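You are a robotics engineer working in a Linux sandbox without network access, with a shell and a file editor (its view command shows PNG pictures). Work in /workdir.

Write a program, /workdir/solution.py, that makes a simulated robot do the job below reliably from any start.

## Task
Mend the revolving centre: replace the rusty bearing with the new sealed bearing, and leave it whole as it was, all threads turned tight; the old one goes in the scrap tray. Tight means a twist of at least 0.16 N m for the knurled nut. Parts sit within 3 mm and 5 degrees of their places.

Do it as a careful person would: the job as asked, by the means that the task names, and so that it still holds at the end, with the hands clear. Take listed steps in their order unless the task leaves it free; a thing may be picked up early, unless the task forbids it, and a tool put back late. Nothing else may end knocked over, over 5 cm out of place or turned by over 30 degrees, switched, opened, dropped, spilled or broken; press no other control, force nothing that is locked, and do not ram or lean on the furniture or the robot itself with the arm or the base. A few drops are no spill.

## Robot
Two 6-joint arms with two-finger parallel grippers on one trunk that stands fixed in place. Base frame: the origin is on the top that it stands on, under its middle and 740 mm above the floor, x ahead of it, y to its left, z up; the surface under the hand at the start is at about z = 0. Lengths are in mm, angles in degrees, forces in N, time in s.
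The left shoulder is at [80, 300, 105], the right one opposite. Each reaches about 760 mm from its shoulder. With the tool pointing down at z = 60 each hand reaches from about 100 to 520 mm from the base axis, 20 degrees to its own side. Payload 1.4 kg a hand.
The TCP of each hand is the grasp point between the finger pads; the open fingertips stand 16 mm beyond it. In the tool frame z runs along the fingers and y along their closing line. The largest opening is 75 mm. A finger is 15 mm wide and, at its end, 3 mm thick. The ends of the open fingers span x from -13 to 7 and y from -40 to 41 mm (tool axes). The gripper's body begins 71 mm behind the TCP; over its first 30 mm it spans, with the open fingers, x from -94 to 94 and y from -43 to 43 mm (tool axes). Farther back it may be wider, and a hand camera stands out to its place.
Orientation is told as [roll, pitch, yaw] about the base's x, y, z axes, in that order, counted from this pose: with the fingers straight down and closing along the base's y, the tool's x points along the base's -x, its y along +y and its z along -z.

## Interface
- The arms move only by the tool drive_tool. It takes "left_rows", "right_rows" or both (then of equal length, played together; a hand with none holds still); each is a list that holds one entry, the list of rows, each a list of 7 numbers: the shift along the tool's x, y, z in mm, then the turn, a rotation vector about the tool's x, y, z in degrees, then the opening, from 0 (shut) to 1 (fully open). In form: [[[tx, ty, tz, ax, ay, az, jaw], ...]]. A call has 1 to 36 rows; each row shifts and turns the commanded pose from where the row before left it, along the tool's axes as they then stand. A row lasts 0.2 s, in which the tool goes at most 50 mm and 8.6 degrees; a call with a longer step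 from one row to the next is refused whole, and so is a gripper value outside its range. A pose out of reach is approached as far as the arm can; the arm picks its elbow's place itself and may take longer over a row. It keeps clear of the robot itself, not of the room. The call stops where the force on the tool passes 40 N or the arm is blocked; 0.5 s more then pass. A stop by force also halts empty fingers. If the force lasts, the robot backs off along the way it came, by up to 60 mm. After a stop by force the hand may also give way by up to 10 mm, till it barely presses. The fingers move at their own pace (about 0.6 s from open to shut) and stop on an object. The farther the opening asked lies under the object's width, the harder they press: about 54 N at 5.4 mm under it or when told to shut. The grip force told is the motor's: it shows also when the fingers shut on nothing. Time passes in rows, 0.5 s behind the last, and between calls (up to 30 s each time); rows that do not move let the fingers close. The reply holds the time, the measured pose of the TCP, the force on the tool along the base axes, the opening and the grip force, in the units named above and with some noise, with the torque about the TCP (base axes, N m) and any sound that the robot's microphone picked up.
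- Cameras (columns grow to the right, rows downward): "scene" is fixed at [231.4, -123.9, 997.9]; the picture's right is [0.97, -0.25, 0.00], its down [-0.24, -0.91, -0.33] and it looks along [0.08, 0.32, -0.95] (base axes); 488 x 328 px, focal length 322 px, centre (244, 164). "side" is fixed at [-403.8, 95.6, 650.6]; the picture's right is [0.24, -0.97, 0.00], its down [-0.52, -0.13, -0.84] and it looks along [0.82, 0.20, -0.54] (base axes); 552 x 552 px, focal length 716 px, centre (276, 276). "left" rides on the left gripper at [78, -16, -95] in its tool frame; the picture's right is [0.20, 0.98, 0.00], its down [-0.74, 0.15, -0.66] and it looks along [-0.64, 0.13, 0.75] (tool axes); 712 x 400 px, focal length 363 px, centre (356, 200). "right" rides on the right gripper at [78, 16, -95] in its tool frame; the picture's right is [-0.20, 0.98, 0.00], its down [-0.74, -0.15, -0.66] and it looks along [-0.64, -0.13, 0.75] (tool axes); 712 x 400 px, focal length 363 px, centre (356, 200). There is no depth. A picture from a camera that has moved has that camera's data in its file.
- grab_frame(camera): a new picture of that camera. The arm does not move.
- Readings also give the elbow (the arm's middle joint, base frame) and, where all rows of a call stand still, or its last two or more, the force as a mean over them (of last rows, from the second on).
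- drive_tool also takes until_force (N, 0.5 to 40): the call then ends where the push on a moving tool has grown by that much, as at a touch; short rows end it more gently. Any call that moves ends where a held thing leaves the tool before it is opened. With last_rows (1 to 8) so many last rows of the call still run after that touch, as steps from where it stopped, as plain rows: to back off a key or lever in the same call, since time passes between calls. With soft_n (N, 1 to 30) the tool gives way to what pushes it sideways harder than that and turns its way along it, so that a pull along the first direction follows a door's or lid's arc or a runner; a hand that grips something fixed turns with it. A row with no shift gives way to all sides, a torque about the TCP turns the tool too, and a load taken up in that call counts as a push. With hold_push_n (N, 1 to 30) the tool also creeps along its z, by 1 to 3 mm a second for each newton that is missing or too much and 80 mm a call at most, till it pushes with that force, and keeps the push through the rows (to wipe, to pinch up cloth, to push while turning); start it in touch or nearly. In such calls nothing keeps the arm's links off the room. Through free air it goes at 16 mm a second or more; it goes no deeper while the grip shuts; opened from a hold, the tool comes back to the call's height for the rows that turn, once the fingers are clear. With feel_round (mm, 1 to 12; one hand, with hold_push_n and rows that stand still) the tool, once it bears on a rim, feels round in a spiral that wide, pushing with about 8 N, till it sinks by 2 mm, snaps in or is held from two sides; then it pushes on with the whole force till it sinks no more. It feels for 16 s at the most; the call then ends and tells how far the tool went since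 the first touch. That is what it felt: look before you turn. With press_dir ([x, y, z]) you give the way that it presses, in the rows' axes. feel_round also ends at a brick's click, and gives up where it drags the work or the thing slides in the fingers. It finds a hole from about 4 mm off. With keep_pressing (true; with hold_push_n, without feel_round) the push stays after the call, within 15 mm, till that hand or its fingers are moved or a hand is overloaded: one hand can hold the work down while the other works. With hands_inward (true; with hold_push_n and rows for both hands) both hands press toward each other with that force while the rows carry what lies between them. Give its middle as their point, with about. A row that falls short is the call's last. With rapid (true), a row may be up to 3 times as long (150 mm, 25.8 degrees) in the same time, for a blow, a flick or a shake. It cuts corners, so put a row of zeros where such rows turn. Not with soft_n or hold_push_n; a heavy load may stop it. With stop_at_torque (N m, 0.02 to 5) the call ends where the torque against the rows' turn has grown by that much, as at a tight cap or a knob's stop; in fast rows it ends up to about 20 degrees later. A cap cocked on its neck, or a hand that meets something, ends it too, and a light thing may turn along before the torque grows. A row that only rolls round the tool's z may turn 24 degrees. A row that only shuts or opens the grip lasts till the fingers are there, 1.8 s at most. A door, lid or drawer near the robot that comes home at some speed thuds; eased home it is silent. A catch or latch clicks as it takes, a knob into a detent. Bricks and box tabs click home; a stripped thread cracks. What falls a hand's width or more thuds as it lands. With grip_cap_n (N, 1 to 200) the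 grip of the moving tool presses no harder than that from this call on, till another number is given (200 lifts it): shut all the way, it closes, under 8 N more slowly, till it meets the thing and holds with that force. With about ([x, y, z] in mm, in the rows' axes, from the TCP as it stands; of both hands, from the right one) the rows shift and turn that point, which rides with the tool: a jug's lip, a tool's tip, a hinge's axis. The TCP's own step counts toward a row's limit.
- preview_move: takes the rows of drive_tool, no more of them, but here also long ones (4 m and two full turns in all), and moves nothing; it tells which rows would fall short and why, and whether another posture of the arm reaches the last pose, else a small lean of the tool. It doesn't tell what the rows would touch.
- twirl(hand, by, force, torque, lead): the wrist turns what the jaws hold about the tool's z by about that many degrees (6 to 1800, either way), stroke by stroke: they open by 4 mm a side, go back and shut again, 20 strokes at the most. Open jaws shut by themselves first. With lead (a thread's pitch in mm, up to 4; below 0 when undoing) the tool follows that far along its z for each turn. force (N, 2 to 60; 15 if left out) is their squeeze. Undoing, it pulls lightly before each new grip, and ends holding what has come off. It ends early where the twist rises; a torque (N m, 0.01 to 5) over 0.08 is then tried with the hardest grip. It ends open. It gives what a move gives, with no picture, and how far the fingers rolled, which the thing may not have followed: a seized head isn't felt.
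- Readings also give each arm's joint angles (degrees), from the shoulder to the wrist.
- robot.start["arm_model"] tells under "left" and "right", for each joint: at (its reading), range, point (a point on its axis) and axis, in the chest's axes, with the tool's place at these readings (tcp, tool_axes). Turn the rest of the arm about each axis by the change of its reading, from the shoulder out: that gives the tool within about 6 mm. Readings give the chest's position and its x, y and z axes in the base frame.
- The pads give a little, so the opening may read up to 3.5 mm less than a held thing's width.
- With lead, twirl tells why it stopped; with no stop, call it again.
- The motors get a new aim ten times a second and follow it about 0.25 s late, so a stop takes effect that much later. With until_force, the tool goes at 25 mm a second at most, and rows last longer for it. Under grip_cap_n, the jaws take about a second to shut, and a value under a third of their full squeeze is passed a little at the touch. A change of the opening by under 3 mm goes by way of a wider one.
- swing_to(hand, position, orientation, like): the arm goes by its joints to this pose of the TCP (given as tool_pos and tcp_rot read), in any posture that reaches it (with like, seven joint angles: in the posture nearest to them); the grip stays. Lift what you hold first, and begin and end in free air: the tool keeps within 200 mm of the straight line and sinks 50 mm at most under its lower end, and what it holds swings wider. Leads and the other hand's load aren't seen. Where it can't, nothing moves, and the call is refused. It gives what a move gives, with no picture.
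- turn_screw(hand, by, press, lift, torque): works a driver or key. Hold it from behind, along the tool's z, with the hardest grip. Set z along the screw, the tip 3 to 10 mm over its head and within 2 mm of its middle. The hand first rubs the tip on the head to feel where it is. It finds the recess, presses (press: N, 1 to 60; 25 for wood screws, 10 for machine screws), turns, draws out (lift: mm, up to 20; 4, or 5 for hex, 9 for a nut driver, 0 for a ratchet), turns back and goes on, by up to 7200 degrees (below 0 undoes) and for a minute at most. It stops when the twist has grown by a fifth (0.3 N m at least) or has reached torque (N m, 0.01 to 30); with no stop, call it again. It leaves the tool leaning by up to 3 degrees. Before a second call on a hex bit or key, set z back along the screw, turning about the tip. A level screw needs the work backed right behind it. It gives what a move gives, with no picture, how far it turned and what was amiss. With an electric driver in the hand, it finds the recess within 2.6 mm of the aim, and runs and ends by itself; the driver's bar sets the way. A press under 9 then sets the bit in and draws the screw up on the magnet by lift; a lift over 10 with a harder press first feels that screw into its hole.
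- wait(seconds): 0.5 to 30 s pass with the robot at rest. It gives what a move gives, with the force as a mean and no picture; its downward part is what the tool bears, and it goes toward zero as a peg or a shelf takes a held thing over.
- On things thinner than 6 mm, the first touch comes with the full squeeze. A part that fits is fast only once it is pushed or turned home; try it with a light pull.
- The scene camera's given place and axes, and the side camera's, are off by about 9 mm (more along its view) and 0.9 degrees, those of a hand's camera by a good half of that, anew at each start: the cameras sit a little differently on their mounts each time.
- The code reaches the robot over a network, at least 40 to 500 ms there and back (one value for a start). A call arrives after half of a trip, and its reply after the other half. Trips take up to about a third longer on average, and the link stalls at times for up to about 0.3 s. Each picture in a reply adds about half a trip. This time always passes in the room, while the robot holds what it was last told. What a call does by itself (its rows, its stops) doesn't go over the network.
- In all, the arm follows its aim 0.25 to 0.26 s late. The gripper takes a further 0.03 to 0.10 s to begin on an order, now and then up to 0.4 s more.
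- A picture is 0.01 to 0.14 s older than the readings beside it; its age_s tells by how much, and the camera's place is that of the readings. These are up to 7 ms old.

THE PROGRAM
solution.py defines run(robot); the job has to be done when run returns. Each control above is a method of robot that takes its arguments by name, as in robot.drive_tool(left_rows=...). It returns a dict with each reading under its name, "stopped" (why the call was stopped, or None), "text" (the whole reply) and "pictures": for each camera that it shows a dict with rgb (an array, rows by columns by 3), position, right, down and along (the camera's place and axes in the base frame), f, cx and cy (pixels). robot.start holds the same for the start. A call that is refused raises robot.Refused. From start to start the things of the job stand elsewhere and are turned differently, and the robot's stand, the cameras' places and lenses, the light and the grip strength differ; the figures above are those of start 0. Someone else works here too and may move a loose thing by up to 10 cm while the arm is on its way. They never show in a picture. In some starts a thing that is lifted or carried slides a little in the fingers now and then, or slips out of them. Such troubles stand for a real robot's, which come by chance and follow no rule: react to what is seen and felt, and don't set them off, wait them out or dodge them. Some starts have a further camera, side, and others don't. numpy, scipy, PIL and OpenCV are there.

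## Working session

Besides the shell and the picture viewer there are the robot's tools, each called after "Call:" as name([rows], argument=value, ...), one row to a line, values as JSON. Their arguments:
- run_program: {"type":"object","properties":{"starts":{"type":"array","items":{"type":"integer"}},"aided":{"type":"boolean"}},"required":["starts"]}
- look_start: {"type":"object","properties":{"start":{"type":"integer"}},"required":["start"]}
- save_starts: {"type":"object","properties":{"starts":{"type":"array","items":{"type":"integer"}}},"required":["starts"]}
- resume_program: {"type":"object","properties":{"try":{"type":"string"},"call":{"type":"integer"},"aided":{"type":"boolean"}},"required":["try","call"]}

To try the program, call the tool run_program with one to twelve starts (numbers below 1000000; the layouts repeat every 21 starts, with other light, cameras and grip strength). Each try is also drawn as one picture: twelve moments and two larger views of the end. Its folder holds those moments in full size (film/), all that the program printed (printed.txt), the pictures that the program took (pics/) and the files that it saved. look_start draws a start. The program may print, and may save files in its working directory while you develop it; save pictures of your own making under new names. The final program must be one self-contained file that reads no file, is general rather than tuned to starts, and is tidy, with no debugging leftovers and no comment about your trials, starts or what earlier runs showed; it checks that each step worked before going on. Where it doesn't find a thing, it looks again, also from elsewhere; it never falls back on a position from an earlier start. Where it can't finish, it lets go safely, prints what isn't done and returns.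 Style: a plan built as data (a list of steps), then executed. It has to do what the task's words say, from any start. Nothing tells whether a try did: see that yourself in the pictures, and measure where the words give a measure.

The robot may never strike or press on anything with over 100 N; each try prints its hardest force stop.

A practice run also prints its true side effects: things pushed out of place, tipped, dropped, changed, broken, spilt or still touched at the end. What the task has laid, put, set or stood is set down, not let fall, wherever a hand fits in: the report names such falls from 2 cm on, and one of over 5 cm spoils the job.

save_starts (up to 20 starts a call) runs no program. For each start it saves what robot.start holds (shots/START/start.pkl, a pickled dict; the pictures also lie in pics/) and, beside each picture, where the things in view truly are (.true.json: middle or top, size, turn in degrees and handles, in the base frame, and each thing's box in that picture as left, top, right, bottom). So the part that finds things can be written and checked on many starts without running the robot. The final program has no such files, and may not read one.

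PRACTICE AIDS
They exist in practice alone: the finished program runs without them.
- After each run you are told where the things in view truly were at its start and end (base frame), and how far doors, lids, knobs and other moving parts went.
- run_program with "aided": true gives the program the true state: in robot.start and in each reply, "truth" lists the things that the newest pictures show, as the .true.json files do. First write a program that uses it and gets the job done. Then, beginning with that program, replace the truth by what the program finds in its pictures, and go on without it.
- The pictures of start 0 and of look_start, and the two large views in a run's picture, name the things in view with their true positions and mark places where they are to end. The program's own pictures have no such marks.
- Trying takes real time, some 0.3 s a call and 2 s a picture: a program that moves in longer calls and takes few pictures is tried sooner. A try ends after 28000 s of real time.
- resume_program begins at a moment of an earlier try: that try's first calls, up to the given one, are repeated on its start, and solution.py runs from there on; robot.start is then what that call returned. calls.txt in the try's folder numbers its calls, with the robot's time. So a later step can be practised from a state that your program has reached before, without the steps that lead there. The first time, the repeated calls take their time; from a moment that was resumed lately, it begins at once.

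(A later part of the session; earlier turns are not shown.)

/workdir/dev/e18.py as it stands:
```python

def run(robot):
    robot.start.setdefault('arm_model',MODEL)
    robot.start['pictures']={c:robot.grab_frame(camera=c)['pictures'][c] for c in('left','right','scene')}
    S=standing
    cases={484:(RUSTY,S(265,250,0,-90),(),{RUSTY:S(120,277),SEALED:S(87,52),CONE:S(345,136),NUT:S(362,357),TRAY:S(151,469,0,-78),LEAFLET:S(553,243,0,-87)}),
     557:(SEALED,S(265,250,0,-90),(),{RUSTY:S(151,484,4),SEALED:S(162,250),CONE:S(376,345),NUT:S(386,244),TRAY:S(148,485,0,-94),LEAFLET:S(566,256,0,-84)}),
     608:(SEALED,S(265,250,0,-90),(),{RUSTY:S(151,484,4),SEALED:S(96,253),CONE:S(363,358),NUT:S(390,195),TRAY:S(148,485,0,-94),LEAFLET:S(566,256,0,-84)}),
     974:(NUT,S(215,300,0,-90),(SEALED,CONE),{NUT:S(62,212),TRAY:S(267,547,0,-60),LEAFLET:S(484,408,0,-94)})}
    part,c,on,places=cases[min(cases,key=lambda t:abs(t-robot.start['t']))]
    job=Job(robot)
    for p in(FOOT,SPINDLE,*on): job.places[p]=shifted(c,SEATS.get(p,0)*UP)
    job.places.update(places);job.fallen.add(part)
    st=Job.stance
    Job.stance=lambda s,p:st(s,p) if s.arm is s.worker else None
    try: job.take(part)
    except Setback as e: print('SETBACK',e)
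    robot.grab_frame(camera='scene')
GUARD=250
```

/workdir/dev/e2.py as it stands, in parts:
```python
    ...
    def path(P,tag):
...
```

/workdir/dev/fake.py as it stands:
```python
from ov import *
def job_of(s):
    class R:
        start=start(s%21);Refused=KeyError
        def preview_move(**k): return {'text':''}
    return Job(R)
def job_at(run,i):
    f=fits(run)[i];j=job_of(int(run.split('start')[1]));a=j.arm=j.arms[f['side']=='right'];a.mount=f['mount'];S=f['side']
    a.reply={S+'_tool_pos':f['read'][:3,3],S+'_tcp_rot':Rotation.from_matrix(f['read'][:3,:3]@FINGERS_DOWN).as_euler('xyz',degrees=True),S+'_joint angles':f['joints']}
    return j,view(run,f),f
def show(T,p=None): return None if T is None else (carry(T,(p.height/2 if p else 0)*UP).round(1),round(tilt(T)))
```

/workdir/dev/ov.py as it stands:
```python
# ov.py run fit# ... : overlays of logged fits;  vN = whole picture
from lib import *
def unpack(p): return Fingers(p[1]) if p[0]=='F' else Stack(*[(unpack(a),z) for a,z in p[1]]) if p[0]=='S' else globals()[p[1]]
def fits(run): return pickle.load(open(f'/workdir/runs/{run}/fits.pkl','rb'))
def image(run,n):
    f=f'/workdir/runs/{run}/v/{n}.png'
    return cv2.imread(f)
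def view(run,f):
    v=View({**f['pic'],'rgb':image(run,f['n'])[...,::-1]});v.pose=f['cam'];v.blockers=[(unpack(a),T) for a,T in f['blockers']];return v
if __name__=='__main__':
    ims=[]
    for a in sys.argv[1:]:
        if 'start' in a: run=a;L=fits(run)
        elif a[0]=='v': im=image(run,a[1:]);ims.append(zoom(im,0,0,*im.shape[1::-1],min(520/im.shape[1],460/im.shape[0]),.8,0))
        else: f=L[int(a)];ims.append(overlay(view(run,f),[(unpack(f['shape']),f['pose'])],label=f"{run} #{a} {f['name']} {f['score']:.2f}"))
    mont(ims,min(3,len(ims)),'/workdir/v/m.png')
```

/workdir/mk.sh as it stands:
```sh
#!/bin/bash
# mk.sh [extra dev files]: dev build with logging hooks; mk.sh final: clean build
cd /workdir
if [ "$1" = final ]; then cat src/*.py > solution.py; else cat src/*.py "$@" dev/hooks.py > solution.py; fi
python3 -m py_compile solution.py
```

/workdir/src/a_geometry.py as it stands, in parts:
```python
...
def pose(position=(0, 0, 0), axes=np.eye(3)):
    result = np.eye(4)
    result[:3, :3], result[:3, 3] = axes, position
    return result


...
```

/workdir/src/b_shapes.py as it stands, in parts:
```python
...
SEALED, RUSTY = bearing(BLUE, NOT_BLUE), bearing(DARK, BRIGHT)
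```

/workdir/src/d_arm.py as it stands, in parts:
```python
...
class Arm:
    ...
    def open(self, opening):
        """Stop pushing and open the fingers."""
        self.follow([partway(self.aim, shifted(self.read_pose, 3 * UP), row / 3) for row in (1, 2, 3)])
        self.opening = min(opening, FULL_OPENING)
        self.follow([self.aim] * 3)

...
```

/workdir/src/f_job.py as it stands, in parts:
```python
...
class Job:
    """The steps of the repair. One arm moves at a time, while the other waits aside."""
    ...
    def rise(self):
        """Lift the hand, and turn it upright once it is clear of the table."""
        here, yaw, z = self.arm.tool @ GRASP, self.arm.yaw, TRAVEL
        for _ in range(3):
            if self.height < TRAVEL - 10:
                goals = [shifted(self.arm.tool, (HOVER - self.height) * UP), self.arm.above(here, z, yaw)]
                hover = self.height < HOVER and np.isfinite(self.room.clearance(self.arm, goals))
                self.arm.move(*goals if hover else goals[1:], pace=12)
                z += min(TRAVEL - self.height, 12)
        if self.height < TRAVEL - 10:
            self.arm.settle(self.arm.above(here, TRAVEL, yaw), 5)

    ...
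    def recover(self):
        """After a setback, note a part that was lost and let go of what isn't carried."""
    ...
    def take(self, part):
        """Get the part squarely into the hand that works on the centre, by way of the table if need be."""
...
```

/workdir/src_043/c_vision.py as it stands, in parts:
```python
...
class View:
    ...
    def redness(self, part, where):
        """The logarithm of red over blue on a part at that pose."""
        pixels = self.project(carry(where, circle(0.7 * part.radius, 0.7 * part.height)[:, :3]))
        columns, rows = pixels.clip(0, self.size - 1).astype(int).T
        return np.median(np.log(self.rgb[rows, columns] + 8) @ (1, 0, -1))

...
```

Call:
resume_program(try="043_start179", call=216, aided=true)

```text
start 179: the program ran to its end; ended at 695 s after 178 calls; force stops 0; side effects: none; picture: runs/046_start179/film.png
truly, at the start (base frame, mm): sealed bearing middle [170.0, 200.0, 8.0], turned 52.0 degrees; cone head middle [265.0, 250.0, 79.0], turned -90.0 degrees; knurled nut middle [265.0, 250.0, 108.0], turned -90.0 degrees; scrap top [152.0, 483.0, 4.0], turned -94.0 degrees; leaflet middle [566.0, 256.0, 133.0], turned -84.0 degrees; scrap tray middle [152.0, 483.0, 15.0], turned -94.0 degrees
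truly, at the end (base frame, mm): sealed bearing middle [169.0, 252.0, 8.0], turned 41.0 degrees; cone head middle [376.0, 345.0, 20.0], turned -68.0 degrees; knurled nut middle [386.0, 244.0, 8.0], turned -88.0 degrees; scrap tray middle [148.0, 485.0, 15.0], turned -94.0 degrees; leaflet middle [566.0, 256.0, 133.0], turned -84.0 degrees
```

```bash
cd /workdir; grep -v '^$' runs/046_start179/printed.txt | cut -c1-260
```

```text
      TRUE sealed bearing [159.0, 253.0, 8.0] 0 42.0
      TRUE cone head [376.0, 345.0, 20.0] 0 -68.0
      TRUE knurled nut [386.0, 244.0, 8.0] 0 -88.0
      TRUE scrap tray [148.0, 485.0, 15.0] 0 -94.0
      TRUE leaflet [566.0, 256.0, 133.0] 0 -84.0
      TRUE rusty bearing [151.0, 484.0, 12.0] 0 -12.0
    best_stance   (13.84 [ 2.   0.  18.8]@180/167)
  c53 t583 l rise<look_at 7 [173.4 191.7 150. ] [   2.8   -1.5 -113.8] F [ 0.2  1.8 -1. ] Tz -0.05 w 75.0 0.0 
  c54 t588 l travel<look_at 17 [156.7 219.2 156.8] [-3.4 -5.4 -2.6] F [ 1.2 -1.6  1.8] Tz -0.03 w 75.0 0.0 
    fit#0 v3 calibrate Fingers 0.88 g [ 0.4 -0.8 -0.2 -0.1 -0.1 -0.3] 
    fit#1 v3 sight SEALED 0.93 g [ 0.1  0.1  0.6  0.1  0.   0.4 -0.9] 
    sight [162.9 250.   16.8]@-136/178 grasp at [158.3 218.1 141.2] lean [0.4 0.5 3.3]
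    best_stance   (-75.87 [-5.7  0.  17. ]@180/141)
  c165 t646 l travel<pick_up 14 [176.2 240.9 153.2] [  3.   -3.9 -75.1] F [2.3 0.7 2.5] Tz 0.08 w 75.0 0.0 
  c166 t651 l settle<close_on 21 [165.7 242.9  69.3] [ -0.2  38.1 -76.4] F [ 0.3 -0.8  0.8] Tz 0.02 w 75.0 0.0 
    fit#2 v4 sight SEALED 0.94 g [ 0.  -0.4 -0.1 -0.7 -0.2  0.  -0. ] 
    sight [158.3 248.2   0.4]@-136 grasp at [163.1 254.4  58.5] lean [ 0.6 -0.8  4.1]
  c168 t659 l settle<close_on 18 [161.4 242.8  37.4] [ -1.   38.9 -76.9] F [-0.9  0.  -0.7] Tz 0.0 w 75.0 0.0 
    fit#3 v5 sight SEALED 0.85 g [ 0.  -0.1  0.1 -0.2 -0.  -0.   0. ] 
    sight [157.6 248.1   0.3]@-136 grasp at [158.6 254.5  26.6] lean [ 0.6 -1.   3.9]
  c170 t667 l settle<close_on 17 [158.7 243.7  20.7] [ -1.4  39.5 -76.9] F [-2.2  0.7  4.1] Tz -0.09 w 74.9 0.0 
  c171 t671 l settle<close_on 16 [159.4 241.   17.7] [ -1.   37.9 -76.3] F [-1.   2.8  0.7] Tz 0.0 w 75.0 0.1 
    fit#4 v6 sight SEALED 0.79 g [ 0.2 -0.2  0.1 -0.3 -0.2  1.  -0.1] 
    sight [156.8 247.8  16.4]@-147/179 grasp at [156.7 252.5   6.6] lean [ 0.8 -1.6  3.9]
  c173 t679 l settle<close_on 16 [159.3 241.   18.7] [ -1.5  38.3 -76.4] F [-0.9  0.4  2.3] Tz -0.02 w 75.0 0.0 
  c174 t683 l settle<close_on 16 [159.3 241.3  19.1] [ -1.4  38.6 -76.9] F [ 0.9 -2.1  1.2] Tz 0.02 w 75.0 0.0 
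  c175 t687 l settle<close_on 16 [158.9 241.3  19.1] [ -1.8  38.5 -76.7] F [-0.2  0.6  2.9] Tz -0.01 w 75.0 0.0 
  c176 t691 l shut<close_on 4 [158.9 241.2  19. ] [ -2.   38.5 -77. ] F [ 1.  -1.4  2.9] Tz 0.04 w 41.8 14.7 
  c177 t694 l rise<pick_up 12 [165.6 242.5  94.7] [ -0.9  21.  -75.9] F [ 2.  -0.4  1.2] Tz -0.03 w 24.0 0.1 {'stopped': 'stopped in row 10 (left hand): the held thing left the tool; the commanded pose is now the measured one'}
SETBACK stopped in row 10 (left hand): the held thing left the tool; the commanded pose is now the measured one
      TRUE sealed bearing [169.0, 252.0, 8.0] 0 41.0
cpu 25 views 6
```

```bash
cd /workdir; python3 - <<'E'
s=open('dev/e18.py').read()
s=s.replace("    Job.stance=lambda s,p:st(s,p) if s.arm is s.worker else None\n","""    dr=Job.drag;n=[0]
    def drag(s,p):
        try: dr(s,p)
        finally: n[0]+=1
    Job.drag=drag
    Job.stance=lambda s,p:st(s,p) if s.arm is s.worker and n[0] else None
""")
s=s.replace("""    try: job.take(part)
    except Setback as e: print('SETBACK',e)
""","""    for _ in range(3):
        try: job.recover();job.take(part);break
        except Setback as e: print('SETBACK',e)
""")
open('dev/e18.py','w').write(s)
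E
./mk.sh dev/model.py dev/e18.py
```

```text
(no output)
```

Call:
resume_program(try="043_start179", call=216, aided=true)

```text
start 179: the program ran to its end; ended at 702 s after 67 calls; force stops 0; side effects: tc bearing is still touched; picture: runs/047_start179/film.png
truly, at the start (base frame, mm): sealed bearing middle [170.0, 200.0, 8.0], turned 52.0 degrees; cone head middle [265.0, 250.0, 79.0], turned -90.0 degrees; knurled nut middle [265.0, 250.0, 108.0], turned -90.0 degrees; scrap top [152.0, 483.0, 4.0], turned -94.0 degrees; leaflet middle [566.0, 256.0, 133.0], turned -84.0 degrees; scrap tray middle [152.0, 483.0, 15.0], turned -94.0 degrees
truly, at the end (base frame, mm): sealed bearing middle [168.0, 181.0, 137.0], turned 37.0 degrees; cone head middle [376.0, 345.0, 20.0], turned -68.0 degrees; knurled nut middle [386.0, 244.0, 8.0], turned -88.0 degrees; rusty bearing middle [151.0, 484.0, 12.0], turned -12.0 degrees; scrap tray middle [148.0, 485.0, 15.0], turned -94.0 degrees; leaflet middle [566.0, 256.0, 133.0], turned -84.0 degrees
```

Call:
resume_program(try="043_start176", call=161, aided=true)

```text
start 176: the program ran to its end; ended at 1002 s after 416 calls; force stops 0; side effects: none; picture: runs/048_start176/film.png
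truly, at the start (base frame, mm): sealed bearing middle [87.0, 52.0, 8.0], turned -157.0 degrees; cone head middle [265.0, 250.0, 79.0], turned -90.0 degrees; knurled nut middle [265.0, 250.0, 108.0], turned -90.0 degrees; scrap top [151.0, 469.0, 4.0], turned -78.0 degrees; leaflet middle [553.0, 243.0, 133.0], turned -87.0 degrees; scrap tray middle [151.0, 469.0, 15.0], turned -78.0 degrees
truly, at the end (base frame, mm): sealed bearing middle [87.0, 52.0, 8.0], turned -157.0 degrees; cone head middle [345.0, 136.0, 20.0], turned -107.0 degrees; knurled nut middle [362.0, 357.0, 8.0], turned -15.0 degrees; rusty bearing middle [116.0, 280.0, 21.0], turned 137.0 degrees; scrap top [151.0, 469.0, 4.0], turned -78.0 degrees; scrap tray middle [151.0, 469.0, 15.0], turned -78.0 degrees
```

```bash
cd /workdir; grep -v '^$' runs/047_start179/printed.txt | cut -c1-230; echo; grep -v '^$' runs/048_start176/printed.txt | cut -c1-230
```

```text
      TRUE sealed bearing [159.0, 253.0, 8.0] 0 42.0
      TRUE cone head [376.0, 345.0, 20.0] 0 -68.0
      TRUE knurled nut [386.0, 244.0, 8.0] 0 -88.0
      TRUE rusty bearing [151.0, 484.0, 12.0] 0 -12.0
      TRUE scrap tray [148.0, 485.0, 15.0] 0 -94.0
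      TRUE leaflet [566.0, 256.0, 133.0] 0 -84.0
  c4 t561 l rise<travel 7 [173.1 192.  150.1] [   2.8   -1.5 -113.7] F [ 0.3  0.2 -1.8] Tz -0.03 w 75.0 0.1 
  c5 t569 l travel<withdraw 32 [ 87.2 452.4 151.3] [ 0.4  1.  78.6] F [ 0.3 -2.3 -2.5] Tz -0.03 w 75.0 0.1 
  c6 t570 r travel<withdraw 5 [  87.4 -458.2  155.2] [ -0.1  -0.1 -80.1] F [ 0.7 -1.1  0.4] Tz 0.01 w 75.1 0.1 
  c7 t575 l travel<look_at 19 [156.2 217.7 156.6] [-4.6 -5.2 -1.6] F [2.7 0.3 1.1] Tz -0.04 w 75.0 0.0 
    fit#0 v3 calibrate Fingers 0.88 g [ 0.4 -0.8 -0.2 -0.1 -0.1 -0.3] 
    fit#1 v3 sight SEALED 0.93 g [ 0.  -0.   0.5  0.2 -0.   0.2  1. ] 
    sight [164.2 249.3  16.4]@161/179 grasp at [157.9 216.1 140.8] lean [ 0.1 -0.   3. ]
  c9 t586 l shut<drag 4 [155.8 217.7 156.3] [-4.6 -5.1 -1.5] F [ 1.2 -0.3  0.6] Tz -0.02 w 0.0 0.2 
    free_spot   [360. 150.   0.]@0
    best_stance   (-102.17 [-2.   0.  18.8]@180/167)
  c24 t597 l travel<drag 18 [167.  164.5 150.6] [  -0.8    0.2 -101.2] F [ 0.   2.1 -3.1] Tz 0.02 w 75.2 0.1 
  c25 t603 l shut<drag 4 [166.7 163.3 150.7] [  -0.7    0.2 -102.2] F [-0.1  3.3 -1.9] Tz -0.02 w 0.1 0.0 
  c26 t606 l drag<drag 9 [168.5 156.6  59. ] [  -0.5   12.  -102.9] F [1.  0.7 1.2] Tz -0.03 w 0.1 0.0 
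  c27 t611 l settle<drag 22 [163.6 246.5  41. ] [   0.1   12.7 -102.2] F [-1.4 -1.2 -0.2] Tz 0.09 w 0.1 0.1 
    fit#2 v4 sight SEALED 0.80 g [-0.2  0.  -0.3 -0.6 -0.4  0.  -0. ] 
    sight [158.6 245.2   0.4]@161 grasp at [164.6 250.5  24.7] lean [-0.3 -0.3  2.2]
  c29 t619 l settle<drag 16 [159.7 243.3  41.1] [  -0.3   13.4 -102.8] F [-0.3  0.3 -0.7] Tz -0.05 w 0.1 0.0 
    fit#3 v5 sight SEALED 0.84 g [ 0.1 -0.2  0.3 -0.1 -0.1  0.9  0.4] 
    sight [158.1 245.2  16.9]@-157/177 grasp at [160.7 247.5  25. ] lean [-0.3 -0.4  2.4]
  c31 t625 l ease<drag 10 [160.2 242.   29. ] [   0.1   13.5 -102.7] F [ 0.7 -1.   8.3] Tz -0.01 w 0.1 0.2 
  c32 t633 l ease<drag 36 [164.  172.5  30.6] [  -1.3   17.5 -102.5] F [-0.7  4.2  3.6] Tz -0.03 w 0.1 0.1 
  c33 t635 l ease<drag 2 [163.3 170.9  30.7] [  -1.    17.5 -102.9] F [1.7 2.3 4.9] Tz -0.03 w 0.1 0.1 
  c34 t638 l rise<drag 12 [165.3 176.4 146.4] [   0.1    1.  -102.2] F [-2.1  0.  -2.9] Tz 0.05 w 0.1 0.1 
      TRUE sealed bearing [166.0, 183.0, 8.0] 0 36.0
    best_stance   (-44.62 [ 0.  0. 19.]@180/180)
  c40 t642 l travel<look_at 8 [140.8 188.5 151.7] [  0.5  -1.3 -55.9] F [ 0.7 -1.3  2.5] Tz -0.02 w 75.1 0.1 
    fit#4 v6 sight SEALED 0.94 g [-0.   0.2 -0.4  0.4  1.2 -0.  -0. ] 
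    sight [169.1 172.4   0.8]@-157 grasp at [141.2 188.2 135.4] lean [-0.2 -0.1  2.7]
    best_stance   (-89.46 [ 0.  0. 19.]@180/180)
  c54 t653 l travel<pick_up 8 [167.6 179.2 150.8] [ -0.1   1.1 -88.2] F [ 0.3  1.5 -1.5] Tz 0.04 w 75.1 0.0 
  c55 t658 l settle<close_on 21 [168.9 173.9  71.1] [ -0.1   0.6 -89.1] F [ 0.1 -0.3 -0.6] Tz 0.03 w 75.1 0.0 
    fit#5 v7 sight SEALED 0.88 g [ 0.  -0.1 -0.4 -0.3  0.   0.   0. ] 
    sight [166.7 172.5   0.8]@-157 grasp at [169.  174.   54.2] lean [-0.2 -0.3  2.1]
  c57 t666 l settle<close_on 18 [166.6 173.   37. ] [ -0.3   0.3 -89.3] F [-0.5  0.2 -0.9] Tz 0.01 w 75.1 0.0 
    fit#6 v8 sight SEALED 0.76 g [-0.  -0.  -0.1 -0.1  0.1  0.   0. ] 
    sight [166.2 173.    1. ]@-157 grasp at [166.6 173.   19.9] lean [-0.2 -0.3  1.9]
  c59 t674 l settle<close_on 17 [163.8 176.3  18.9] [ -0.6   0.9 -89.5] F [-0.2  0.3  0.1] Tz 0.03 w 75.1 0.1 
  c60 t678 l settle<close_on 16 [167.3 171.2  18.9] [ -0.1  -0.3 -89.2] F [ 0.6 -1.3  0.1] Tz 0.03 w 75.1 0.0 
  c61 t682 l settle<close_on 16 [167.  170.8  18.9] [ -0.2  -0.3 -89.8] F [0.6 0.6 0.8] Tz -0.02 w 75.1 0.0 
    fit#7 v9 sight SEALED 0.68 g [-0.  -0.1  0.2 -0.5 -0.3  0.  -0. ] 
    sight [165.2 172.3   1.2]@-157 grasp at [167.1 170.6   1.8] lean [-0.2 -0.4  1.9]
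  c63 t689 l settle<close_on 16 [166.8 172.2  18.7] [ -0.2   0.  -89.7] F [ 0.1 -0.5  0.5] Tz -0.03 w 75.1 0.1 
  c64 t693 l settle<close_on 16 [165.8 172.5  18.7] [ -0.2   0.1 -89.8] F [0.4 0.8 0.6] Tz -0.09 w 75.1 0.0 
  c65 t698 l shut<close_on 4 [165.6 172.5  18.8] [ -0.2   0.1 -89.8] F [-0.1  0.9  0.7] Tz -0.02 w 41.3 15.0 
  c66 t701 l rise<pick_up 13 [168.6 170.8 147.8] [ -0.4   0.3 -89.7] F [ 0.7  0.9 -3. ] Tz 0.01 w 41.3 14.9 
      TRUE sealed bearing [168.0, 181.0, 137.0] 1 37.0
cpu 23 views 9

      TRUE sealed bearing [87.0, 52.0, 8.0] 0 -157.0
      TRUE cone head [345.0, 136.0, 20.0] 0 -107.0
      TRUE knurled nut [362.0, 357.0, 8.0] 0 -15.0
      TRUE scrap tray [151.0, 469.0, 15.0] 0 -78.0
      TRUE leaflet [553.0, 243.0, 133.0] 0 -87.0
      TRUE rusty bearing [116.0, 280.0, 21.0] 90 137.0
  c4 t489 l travel<withdraw 14 [ 88.2 452.8 155. ] [ 0.2  0.5 79.3] F [ 0.7 -2.5 -2.9] Tz 0.01 w 75.1 0.0 
  c5 t491 r travel<withdraw 5 [  87.9 -457.9  155.7] [ -0.1  -0.3 -80. ] F [0.  0.1 0.4] Tz 0.02 w 75.0 0.1 
  c6 t495 l travel<look_at 17 [130.8 183.9 158.6] [-6.1 -3.2  3.3] F [ 2.1 -0.2  1.8] Tz -0.04 w 75.1 0.0 
    fit#0 v3 calibrate Fingers 0.83 g [-0.8  0.8  1.1 -0.   0.1  0.5] 
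    fit#1 v3 sight RUSTY 0.64 g [ 0.1  0.1  0.8  0.2  0.3  0.3 -0.4] 
    sight [129.1 287.   21.1]@-47/90 grasp at [131.8 182.  144.5] lean [0.2 0.4 4.8]
  c8 t505 l shut<drag 4 [130.  183.9 158.2] [-6.  -3.3  3.9] F [ 0.1 -0.5  1. ] Tz 0.01 w 0.0 0.1 
    free_spot   [195. 120.   0.]@0
    best_stance   (-105.27 [-3.8  4.1 17.1]@-173/142)
  c261 t620 l travel<drag 17 [162.2 194.6 154. ] [   1.6   -1.4 -104.2] F [ 1.4 -1.6  1.9] Tz 0.04 w 74.8 0.0 
  c262 t626 l shut<drag 4 [161.5 195.1 153.1] [   1.5   -1.2 -105. ] F [ 1.5 -0.7  1.2] Tz 0.04 w 0.2 0.0 
  c263 t629 l drag<drag 7 [161.  195.6  79. ] [ -24.7   22.1 -110.4] F [0.1 0.3 0.2] Tz 0.01 w 0.2 0.0 
  c264 t634 l settle<drag 21 [126.4 277.7  65.1] [ -29.5   25.2 -111.6] F [-0.9  1.  -0.9] Tz 0.05 w 0.2 0.0 
    fit#2 v4 sight RUSTY 0.60 g [-0.4 -0.3 -0.4 -0.8 -0.4 -0.   0. ] 
    sight [121.4 283.1  21. ]@-43/88 grasp at [120.5 287.5  51.9] lean [-0.8 -0.9  2. ]
SETBACK the part isn't where it was
  c266 t640 l rise<look_at 10 [194.2 275.3 145. ] [  3.6   1.3 -97.9] F [-1.3 -0.7 -2.1] Tz 0.06 w 0.2 0.0 
  c267 t644 l travel<look_at 14 [241.5 254.8 148.5] [  0.3   1.9 -15.6] F [-2.7  0.3 -0.7] Tz -0.03 w 74.9 0.0 
    fit#3 v5 sight FOOT+SPINDLE 0.79 g [ 0.1  0.8 -0.5  0.3 -0.2 -0.7] 
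    sight [265.7 249.7   0. ]@-93 grasp at [240.8 255.1 131.3] lean [0.1 0.3 1.7]
    fit#4 v5 sight_on_spindle RUSTY 0.32 g [-0.7  0.2  0.2  1.7  0. ] 
Looking further: the part isn't where it was.
  c269 t652 l travel<withdraw 20 [ 88.1 453.2 151.4] [ 0.4  0.1 78.6] F [ 0.2 -2.7 -1.7] Tz -0.06 w 74.9 0.1 
    candidates v6 RUSTY ((0.19 [118.4 531.4   0. ]@7) (0.16 [128.2 471.1   0. ]@25))
  c271 t660 l travel<look_at 29 [103.8 179.4 153.6] [ -0.2  -3.6 -70.4] F [ 1.  -0.3  1.4] Tz -0.05 w 74.9 0.0 
    candidates v7 RUSTY ()
  c273 t664 l travel<look_at 10 [164.3 227.6 152.1] [  0.1  -2.8 -35.2] F [ 0.2 -0.9  0.1] Tz 0.05 w 74.9 0.0 
    candidates v8 RUSTY ()
  c275 t667 l travel<look_at 10 [185.7 299.2 152.3] [ 0.4 -3.1 -0.8] F [ 0.6 -0.6 -0.2] Tz 0.01 w 74.9 0.0 
    candidates v9 RUSTY ((0.11 [211.9 431.    0. ]@-5) (0.07 [192.2 422.2   0. ]@-1) (0.06 [196.1 535.1   0. ]@-1))
  c277 t672 l travel<look_at 10 [163.6 370.9 152.2] [ 0.2 -3.  34.4] F [ 0.1 -1.6 -0.3] Tz 0.01 w 74.9 0.1 
    candidates v10 RUSTY ((0.16 [105.8 549.8  -0. ]@74) (0.10 [205.9 430.2   0. ]@4) (0.08 [150.1 553.4   0. ]@49))
  c279 t676 l travel<look_at 10 [105.5 416.8 153.5] [ 0.4 -3.5 68.6] F [ 1.3 -0.7  0.6] Tz -0.03 w 74.9 0.1 
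    candidates v11 RUSTY ((0.14 [102.4 539.1   0. ]@12) (0.11 [181.8 551.9   0. ]@32) (0.10 [203.2 427.5   0. ]@10))
  c281 t680 l travel<withdraw 6 [ 89.5 452.  151.1] [ 0.3  0.9 78.9] F [ 0.5 -1.9 -2.1] Tz -0.01 w 74.9 0.0 
  c282 t682 r travel<look_at 6 [ 103.1 -419.9  155.9] [  0.   -4.7 -70.4] F [-0.2 -1.   2.1] Tz -0.02 w 75.0 0.1 
    fit#5 v12 calibrate Fingers 0.69 g [-0.7 -0.9 -0.2  1.5 -0.2  0.8] 
    candidates v12 RUSTY ()
  c284 t686 r travel<look_at 10 [ 164.4 -371.1  154.9] [  0.3  -4.2 -35.6] F [-0.1 -0.7 -0.5] Tz -0.05 w 75.0 0.2 
    candidates v13 RUSTY ()
  c286 t690 r travel<look_at 10 [ 187.  -298.9  155.3] [ 0.4 -4.4 -0.9] F [ 0.9 -0.7  0.2] Tz -0.03 w 75.0 0.0 
    candidates v14 RUSTY ()
  c288 t694 r travel<look_at 10 [ 164.3 -226.2  156.7] [ 0.4 -4.6 34.2] F [ 1.  -0.4  0.4] Tz -0.03 w 75.0 0.0 
    candidates v15 RUSTY ()
  c290 t697 r travel<look_at 10 [ 105.  -179.7  155.4] [ 0.3 -4.5 69.2] F [0.7 0.8 1.7] Tz -0.02 w 75.0 0.1 
    candidates v16 RUSTY ()
  c292 t704 r travel<withdraw 29 [  84.8 -452.8  152.3] [ -0.3   0.7 -79.4] F [ 0.5  3.1 -3. ] Tz 0.09 w 75.0 0.1 
    best_stance   (83.97 [ 0.  0. 19.]@180/180)
  c294 t710 l travel<look_at 16 [201.6 284.  153.7] [-0.7 -1.1 -5.7] F [1.3 0.1 1.2] Tz 0.01 w 74.9 0.1 
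    fit#6 v17 sight RUSTY 0.40 g [ 0.  -0.2  0.3 -2.1 -1.6 -0.   0.3] 
    sight None grasp at [201.8 283.8 137.2] lean [0.1 0.3 2.5]
Looking further: the part isn't where it was.
    best_stance   (4.67 [ 0.  0. 19.]@180/180)
  c297 t717 l travel<look_at 6 [242.9 280.2 151.7] [-0.5  0.5 -5.9] F [-2.3  0.5 -1.5] Tz 0.04 w 74.9 0.0 
    fit#7 v18 sight RUSTY 0.35 g [-0.1 -0.1 -0.  -2.1  1.1  0.5  0. ] 
    sight None grasp at [242.6 280.1 134.4] lean [0.1 0.3 1.7]
Looking further: the part isn't where it was.
    best_stance   (-103.82 [ 0.  0. 19.]@180/180)
  c302 t725 l travel<look_at 6 [203.  235.1 153.3] [ -0.6  -0.9 -24. ] F [3.  0.7 1. ] Tz -0.02 w 74.9 0.0 
    fit#8 v19 sight RUSTY 0.36 g [ 0.   0.1 -0.1  1.1  0.2  0.5 -0. ] 
    sight None grasp at [203.1 234.9 136.9] lean [0.2 0.3 2.6]
Looking further: the part isn't where it was.
    best_stance   (-19.59 [ 0.  0. 19.]@180/180)
  c305 t732 l travel<look_at 6 [240.6 232.4 151.6] [ -0.5   0.4 -20.4] F [-3.2  0.  -2.4] Tz 0.02 w 74.9 0.0 
    fit#9 v20 sight RUSTY 0.49 g [-0.  -0.2  0.3 -2.1 -0.9  0.5 -0. ] 
    sight None grasp at [240.3 232.3 134.5] lean [0.1 0.3 1.9]
Looking further: the part isn't where it was.
    best_stance   (-57.65 [ 3.9  0.  18.1]@180/154)
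  c314 t742 l travel<look_at 8 [184.3 302.5 154. ] [ 0.  -5.2  1.4] F [ 1.1 -1.5  1.7] Tz -0.02 w 74.9 0.1 
    fit#10 v21 sight RUSTY 0.54 g [ 0.2 -0.1  0.3  0.6 -2.5 -0.  -0.7] 
    sight [239.4 268.1  26.4]@172/126 grasp at [185.9 302.6 138.5] lean [0.1 0.3 3.4]
Looking further: the part isn't where it was.
    best_stance   (0.53 [ 0.  0. 19.]@180/180)
  c317 t750 l travel<look_at 7 [265.8 302.5 151.9] [-0.1  0.3  0.6] F [-2.3  1.7 -2. ] Tz -0.03 w 74.9 0.1 
    fit#11 v22 sight RUSTY 0.44 g [ 0.2 -0.1  0.1 -1.4 -2.2 -0.  -0.6] 
    sight None grasp at [265.6 302.5 134.3] lean [0.1 0.3 1.4]
Looking further: the part isn't where it was.
    best_stance   (-133.12 [-3.9  0.  18.1]@180/154)
  c325 t760 l travel<look_at 9 [185.6 217.6 154.3] [ -0.6  -1.  -33. ] F [3.  0.3 1.7] Tz 0.0 w 74.9 0.1 
    fit#12 v23 sight RUSTY 0.40 g [-0.1  0.2  0.   1.9  1.4  0.5 -0. ] 
    sight None grasp at [185.7 217.3 138.4] lean [0.3 0.2 3.1]
Looking further: the part isn't where it was.
    best_stance   (-13.44 [ 0.  0. 19.]@180/180)
  c328 t767 l travel<look_at 7 [263.4 208.5 153.5] [ -0.4   0.3 -24.3] F [-3.8  0.4 -3.2] Tz -0.04 w 74.9 0.0 
    fit#13 v24 sight RUSTY 0.43 g [-0.1 -0.1  0.1 -1.7  1.9 -0.5  0. ] 
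    sight None grasp at [263.2 208.5 135.8] lean [0.2 0.3 1.3]
Looking further: the part isn't where it was.
    best_stance   None
  c330 t780 l travel<withdraw 23 [ 89.7 454.5 150.2] [ 0.2  0.6 79.1] F [-0.2 -1.2 -2.9] Tz -0.03 w 74.9 0.1 
  c331 t782 r travel<withdraw 5 [  85.7 -455.9  154.4] [ -0.2   0.1 -79.6] F [-0.4  0.7 -0.6] Tz 0.01 w 75.0 0.1 
    best_stance   None
  c332 t787 l travel<look_at 5 [110.6 451.6 150.1] [ 0.2  0.7 71.6] F [-1.7 -2.7 -1.5] Tz -0.06 w 74.9 0.1 
    fit#14 v25 sight RUSTY 0.54 g [-0.6 -0.2 -0.4 -1.2  2.2 -0.3 -0. ] 
    sight [107.1 526.1  21.8]@4/58 grasp at [110.5 451.2 132.4] lean [-0.6 -0.1  1.3]
Looking further: the part isn't where it was.
    best_stance   None
  c334 t796 l travel<withdraw 5 [ 91.8 457.1 151.5] [ 0.2  0.3 78.7] F [0.9 0.  1. ] Tz -0.02 w 74.9 0.0 
  c335 t798 r travel<withdraw 5 [  86.2 -456.   154.6] [ -0.1   0.1 -79.6] F [-0.4  1.1 -1.2] Tz 0.03 w 75.0 0.1 
    best_stance   None
  c336 t803 l travel<look_at 6 [142.4 462.  151.7] [ 0.2  0.3 63.2] F [-1.9 -1.4 -1.4] Tz -0.05 w 74.9 0.2 
    fit#15 v26 sight RUSTY 0.58 g [-0.3 -0.3 -0.1 -1.9  2.1 -0.3 -0. ] 
    sight [135.7 532.2  21.6]@4/57 grasp at [142.4 461.7 133.4] lean [-0.8 -0.3  0.7]
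Looking further: the part isn't where it was.
    best_stance   None
  c338 t812 l travel<withdraw 6 [ 93.1 462.9 154. ] [ 0.3 -1.3 78.7] F [1.  2.  2.2] Tz -0.02 w 74.9 0.2 
  c339 t814 r travel<withdraw 5 [  86.5 -456.2  154.8] [ -0.2   0.1 -79.6] F [-0.4  0.3 -0.7] Tz 0.07 w 75.0 0.0 
    best_stance   None
  c340 t820 l travel<look_at 7 [125.6 404.4 154.4] [ 0.2 -5.1 58.4] F [-0.1  1.8  1.7] Tz 0.01 w 74.9 0.1 
    fit#16 v27 sight RUSTY 0.38 g [ 0.3  0.1  0.1  0.5 -2.7  0.6  0.1] 
    sight None grasp at [126.5 405.6 137.6] lean [-0.7 -0.2  2.1]
Looking further: the part isn't where it was.
    best_stance   None
  c342 t829 l travel<withdraw 6 [ 91.7 453.1 151.7] [ 0.3  0.2 78.7] F [ 0.4 -2.2 -1.7] Tz -0.02 w 74.9 0.0 
  c343 t831 r travel<withdraw 5 [  86.7 -456.5  154.9] [ -0.2   0.  -79.7] F [-0.7  0.5  0.1] Tz 0.07 w 75.0 0.0 
    best_stance   None
  c344 t836 l travel<look_at 6 [154.8 407.7 154.9] [ 0.1 -2.  49.7] F [0.9 1.8 2.2] Tz 0.0 w 74.9 0.1 
    fit#17 v28 sight RUSTY 0.25 g [ 0.1  0.3 -0.2  1.5 -0.8 -0.   0.3] 
    sight None grasp at [155.2 408.  137.6] lean [-0.7 -0.1  1.7]
Looking further: the part isn't where it was.
SETBACK the part isn't found
  c346 t844 l travel<look_at 16 [242.7 254.  152.3] [ -0.6   0.4 -13.2] F [-2.2  1.5 -2.7] Tz 0.08 w 74.9 0.1 
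    fit#18 v29 sight FOOT+SPINDLE 0.80 g [-0.4  0.2 -0.2 -0.1 -0.3 -0.1] 
    sight [265.5 249.1   0. ]@-93 grasp at [242.4 253.8 134.9] lean [-0.   0.4  1.6]
    fit#19 v29 sight_on_spindle RUSTY 0.30 g [-1.1 -0.1  0.1  1.6  0. ] 
Looking further: the part isn't where it was.
  c348 t851 l travel<withdraw 20 [ 90.6 453.8 152.3] [ 0.8 -0.1 79. ] F [ 0.6 -1.4 -1.9] Tz -0.01 w 74.9 0.1 
    candidates v30 RUSTY ((0.17 [107.9 527.5   0. ]@-1) (0.15 [128.4 471.    0. ]@22))
  c350 t859 l travel<look_at 29 [104.8 178.5 153.8] [ -0.3  -3.9 -69.9] F [ 1.6 -0.3  1. ] Tz -0.03 w 74.9 0.1 
    candidates v31 RUSTY ()
  c352 t863 l travel<look_at 10 [165.  227.  152.6] [  0.   -3.2 -35.2] F [-0.5 -2.2  0. ] Tz 0.06 w 74.9 0.1 
    candidates v32 RUSTY ()
  c354 t866 l travel<look_at 10 [186.8 299.6 152.4] [ 0.6 -3.2 -1.1] F [ 0.9 -1.2  0.2] Tz -0.04 w 74.9 0.0 
    candidates v33 RUSTY ((0.12 [211.3 429.8   0. ]@-1) (0.07 [193.1 421.3   0. ]@2) (0.06 [195.1 532.3   0. ]@-2))
  c356 t871 l travel<look_at 10 [164.7 370.8 152.3] [ 0.9 -3.1 33.4] F [ 1.6 -0.1  0.4] Tz -0.06 w 74.9 0.0 
    candidates v34 RUSTY ((0.17 [107.4 547.9   0. ]@4) (0.10 [205.6 428.7   0. ]@8) (0.10 [111.4 521.5   0. ]@-2))
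  c358 t876 l travel<look_at 10 [105.2 418.  153.5] [ 1.  -3.7 68.8] F [ 1.4 -0.4  1.2] Tz -0.06 w 74.9 0.2 
    candidates v35 RUSTY ((0.15 [182.5 549.5   0. ]@43) (0.13 [103.1 536.7   0. ]@37) (0.09 [204.1 426.1   0. ]@4))
  c360 t879 l travel<withdraw 6 [ 89.2 452.1 152.3] [ 1.   0.4 78.9] F [ 1.1 -2.3 -2.1] Tz 0.0 w 74.9 0.1 
  c361 t882 r travel<look_at 6 [ 102.2 -420.4  156.1] [ -0.1  -4.7 -70.2] F [-1.  -3.   1.2] Tz 0.02 w 75.0 0.1 
    candidates v36 RUSTY ()
  c363 t885 r travel<look_at 10 [ 163.7 -371.7  155.7] [  0.2  -4.4 -35.6] F [ 0.9 -0.7  2.3] Tz -0.07 w 75.0 0.0 
    candidates v37 RUSTY ()
  c365 t889 r travel<look_at 10 [ 186.9 -297.9  155.4] [ 0.4 -4.3 -1. ] F [ 0.6 -0.9  1.1] Tz -0.05 w 75.0 0.1 
    candidates v38 RUSTY ()
  c367 t892 r travel<look_at 10 [ 164.3 -225.6  155. ] [ 0.5 -4.5 34.2] F [1.3 1.6 2.2] Tz -0.05 w 75.0 0.0 
    candidates v39 RUSTY ()
  c369 t896 r travel<look_at 10 [ 103.8 -180.3  156.2] [ 0.2 -4.6 69.3] F [1.2 0.4 0.8] Tz -0.04 w 75.0 0.0 
    candidates v40 RUSTY ()
  c371 t903 r travel<withdraw 29 [  84.4 -452.9  151.4] [ -0.4   0.7 -80. ] F [ 0.6  2.  -1.4] Tz -0.03 w 75.0 0.0 
    best_stance   (83.81 [ 0.  0. 19.]@180/180)
  c373 t909 l travel<look_at 16 [200.5 282.2 153. ] [-0.3 -1.2 -6.2] F [1.4 0.  0.6] Tz 0.05 w 74.9 0.0 
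    fit#20 v41 sight RUSTY 0.40 g [ 0.1 -0.1  0.1 -2.  -1.8 -0.1  0.4] 
    sight None grasp at [200.8 282.  136.6] lean [-0.1  0.3  2.6]
Looking further: the part isn't where it was.
    best_stance   (4.50 [ 0.  0. 19.]@180/180)
  c376 t915 l travel<look_at 6 [243.5 277.9 151.9] [-0.3  0.6 -6.1] F [-3.  -1.7 -2.7] Tz 0.04 w 74.9 0.0 
    fit#21 v42 sight RUSTY 0.45 g [ 0.  -0.1  0.1 -1.1 -0.8 -0.  -0.7] 
    sight None grasp at [243.2 277.8 134.5] lean [-0.1  0.4  1.6]
Looking further: the part isn't where it was.
    best_stance   (-93.99 [ 0.  0. 19.]@180/180)
  c380 t922 l travel<look_at 6 [204.3 233.8 153.1] [ -0.5  -1.4 -23.8] F [1.8 0.2 0.9] Tz -0.03 w 74.9 0.0 
    fit#22 v43 sight RUSTY 0.37 g [ 0.   0.1 -0.1  1.1  0.1 -0.5  0. ] 
    sight None grasp at [204.5 233.5 136.7] lean [0.1 0.5 2.6]
Looking further: the part isn't where it was.
    best_stance   (-19.77 [ 0.  0. 19.]@180/180)
  c383 t929 l travel<look_at 6 [242.6 230.8 151.7] [ -0.3   0.2 -20.2] F [-3.1  0.3 -2.6] Tz 0.05 w 74.9 0.1 
    fit#23 v44 sight RUSTY 0.48 g [ 0.  -0.1  0.2 -2.1 -0.8  0.5 -0. ] 
    sight None grasp at [242.4 230.8 134.3] lean [0.1 0.4 1.6]
Looking further: the part isn't where it was.
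    best_stance   (-57.81 [ 3.9  0.  18.1]@180/154)
  c392 t940 l travel<look_at 8 [185.2 302.7 153.7] [ 0.  -5.2  1.9] F [ 1.7 -1.1  1.7] Tz 0.03 w 74.9 0.0 
    fit#24 v45 sight RUSTY 0.60 g [ 0.2  0.  -0.   0.3 -2.5 -0.  -0.7] 
    sight [234.6 268.4  26.2]@174/121 grasp at [186.8 302.7 137.7] lean [-0.1  0.3  3. ]
Looking further: the part isn't where it was.
    best_stance   (0.35 [ 0.  0. 19.]@180/180)
  c395 t946 l travel<look_at 7 [265.6 301.7 150.8] [0.  0.2 0.9] F [-3.   0.9 -2. ] Tz 0.07 w 74.9 0.0 
    fit#25 v46 sight RUSTY 0.51 g [ 0.1 -0.1  0.1 -1.4 -2.2 -0.  -0.6] 
    sight [299.  267.7  25.8]@169/115 grasp at [265.4 301.7 132.9] lean [-0.1  0.3  1.1]
Looking further: the part isn't where it was.
    best_stance   (-133.29 [-3.9  0.  18.1]@180/154)
  c403 t957 l travel<look_at 9 [184.6 216.8 152.7] [ -0.5  -1.3 -33. ] F [ 0.1 -0.3  0.7] Tz 0.02 w 74.9 0.1 
    fit#26 v47 sight RUSTY 0.43 g [ 0.   0.2 -0.1  1.6  0.2 -0.5  0. ] 
    sight None grasp at [184.7 216.5 136.6] lean [0.3 0.5 2.9]
Looking further: the part isn't where it was.
    best_stance   (-13.62 [ 0.  0. 19.]@180/180)
  c406 t963 l travel<look_at 7 [262.9 208.7 152.1] [ -0.2  -0.1 -24. ] F [-3.1  0.5 -2.6] Tz 0.0 w 74.9 0.1 
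    fit#27 v48 sight RUSTY 0.44 g [-0.1 -0.2  0.1 -2.4  0.9 -0.5  0. ] 
    sight None grasp at [262.8 208.7 134.1] lean [0.1 0.5 1. ]
Looking further: the part isn't where it was.
    best_stance   None
  c408 t976 l travel<withdraw 23 [ 89.4 453.3 151.9] [ 1.  -0.2 78.9] F [ 0.4 -2.5 -2.8] Tz -0.06 w 74.9 0.0 
  c409 t977 r travel<withdraw 5 [  85.4 -456.   153.8] [ -0.3   0.1 -80. ] F [-0.3  1.3 -1. ] Tz 0.0 w 75.0 0.0 
    best_stance   None
  c410 t983 l travel<look_at 5 [110.5 452.  152.3] [ 0.9  0.1 71.6] F [-2.1 -2.1 -2.9] Tz -0.03 w 74.9 0.1 
    fit#28 v49 sight RUSTY 0.55 g [-0.5 -0.2 -0.5 -1.1  2.1  0.7  0.1] 
    sight [106.  536.8  30.3]@15/122 grasp at [110.4 451.7 133.7] lean [-1.1 -0.5  0.4]
    best_stance   (28.48 [-3.9  0.  18.1]@180/154)
  c413 t992 l travel<pick_up 10 [109.5 526.  154.7] [ 0.8  0.5 28.8] F [-1. -3. -2.] Tz 0.06 w 74.9 0.1 
  c414 t997 l settle<close_on 20 [115.6 532.9  92.8] [ 0.8 25.2 28.1] F [-0.6 -1.5 -0.5] Tz -0.03 w 74.9 0.1 
    fit#29 v50 sight RUSTY 0.22 g [ 0.1 -0.1 -0.2 -0.7 -0.5 -0.   0. ] 
    sight None grasp at [108.4 529.   73.7] lean [-1.1 -0.3 -1.9]
SETBACK the part isn't where it was
cpu 167 views 50
```

```bash
cd /workdir/dev; python3 ov.py 048_start176 1 2 v4 28 047_start179 2 v4; cat > d45.py <<'E'
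from fake import *
for run,ids in(('048_start176',(1,2,14,15,28)),):
    L=fits(run)
    for i in ids:
        f=L[i];v=view(run,f);print(i,round(f['score'],2),v.redness(RUSTY,v.pose@f['pose']))
R=[]
for d in sorted(glob.glob('/workdir/runs/04[3]_*')+glob.glob('/workdir/runs/03[139]_*')):
    run=d.split('/')[-1]
    if not os.path.exists(d+'/fits.pkl'): continue
    for f in fits(run):
        if f['name']=='RUSTY' and f['score']>.55 and f['by'][0]=='sight':
            v=view(run,f);R.append(v.redness(RUSTY,v.pose@f['pose']))
print(np.sort(R))
E
python3 d45.py; grep -c "best_stance   None" ../runs/04[3]_*/printed.txt ../runs/03[139]_*/printed.txt | grep -v ":0"; grep -n "best_stance\|Done" ../runs/043_start180/printed.txt | head -30
```

```text
1 0.64 0.6404669284820557
2 0.6 0.033618927001953125
14 0.54 2.0701262950897217
15 0.58 2.032294750213623
28 0.55 2.0071510076522827
[0.36 0.47 0.49 0.5  0.56 0.56 0.58 0.59 0.59 0.6  0.6  0.6  0.6  0.61 0.61 0.62 0.62 0.62 0.62 0.62 0.62 0.63 0.63 0.63 0.63 0.63 0.63 0.63 0.64 0.64 0.64 0.64 0.65 0.65 0.65 0.66 0.66 0.66 0.66
 0.67 0.67 0.67 0.67 0.67 0.67 0.68 0.69 0.69 0.69 0.69 0.69 0.69 0.69 0.69 0.7  0.7  0.7  0.71 0.71 0.71 0.71 0.71 0.72 0.72 0.72 0.72 0.72 0.72 0.73 0.73 0.73 0.73 0.73 0.73 0.73 0.74 0.74 0.75
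 0.75 0.75 0.75 0.75 0.75 0.75 0.76 0.76 0.76 0.76 0.77 0.79 0.81 0.91 0.97 0.97]
../runs/043_start176/printed.txt:12
../runs/043_start179/printed.txt:2
../runs/031_start117/printed.txt:8
../runs/031_start119/printed.txt:3
../runs/033_start127/printed.txt:172
33:Done: find the revolving centre.
179:    best_stance   (-22.72 0)
195:Done: unscrew the nut and lay it aside.
218:    best_stance   (-58.37 0)
233:Done: lift the cone head off and lay it aside.
256:    best_stance   (48.40 0)
277:Done: put the rusty bearing in the scrap tray.
278:    best_stance   (-22.84 -26)
282:    best_stance   (-27.46 -26)
303:    best_stance   (13.37 -26)
318:    best_stance   (-46.46 0)
323:    best_stance   (-45.80 0)
385:Done: fit the sealed bearing.
386:    best_stance   (-58.89 0)
391:    best_stance   (-58.95 0)
448:Done: put the cone head back.
449:    best_stance   (-22.99 0)
454:    best_stance   (-22.87 0)
506:Done: put the nut on its thread.
750:Done: turn the nut tight.
751:    best_stance   (28.75 0)
755:Done: check that the rusty bearing is still in the tray.
757:Done: take the hand away.
```

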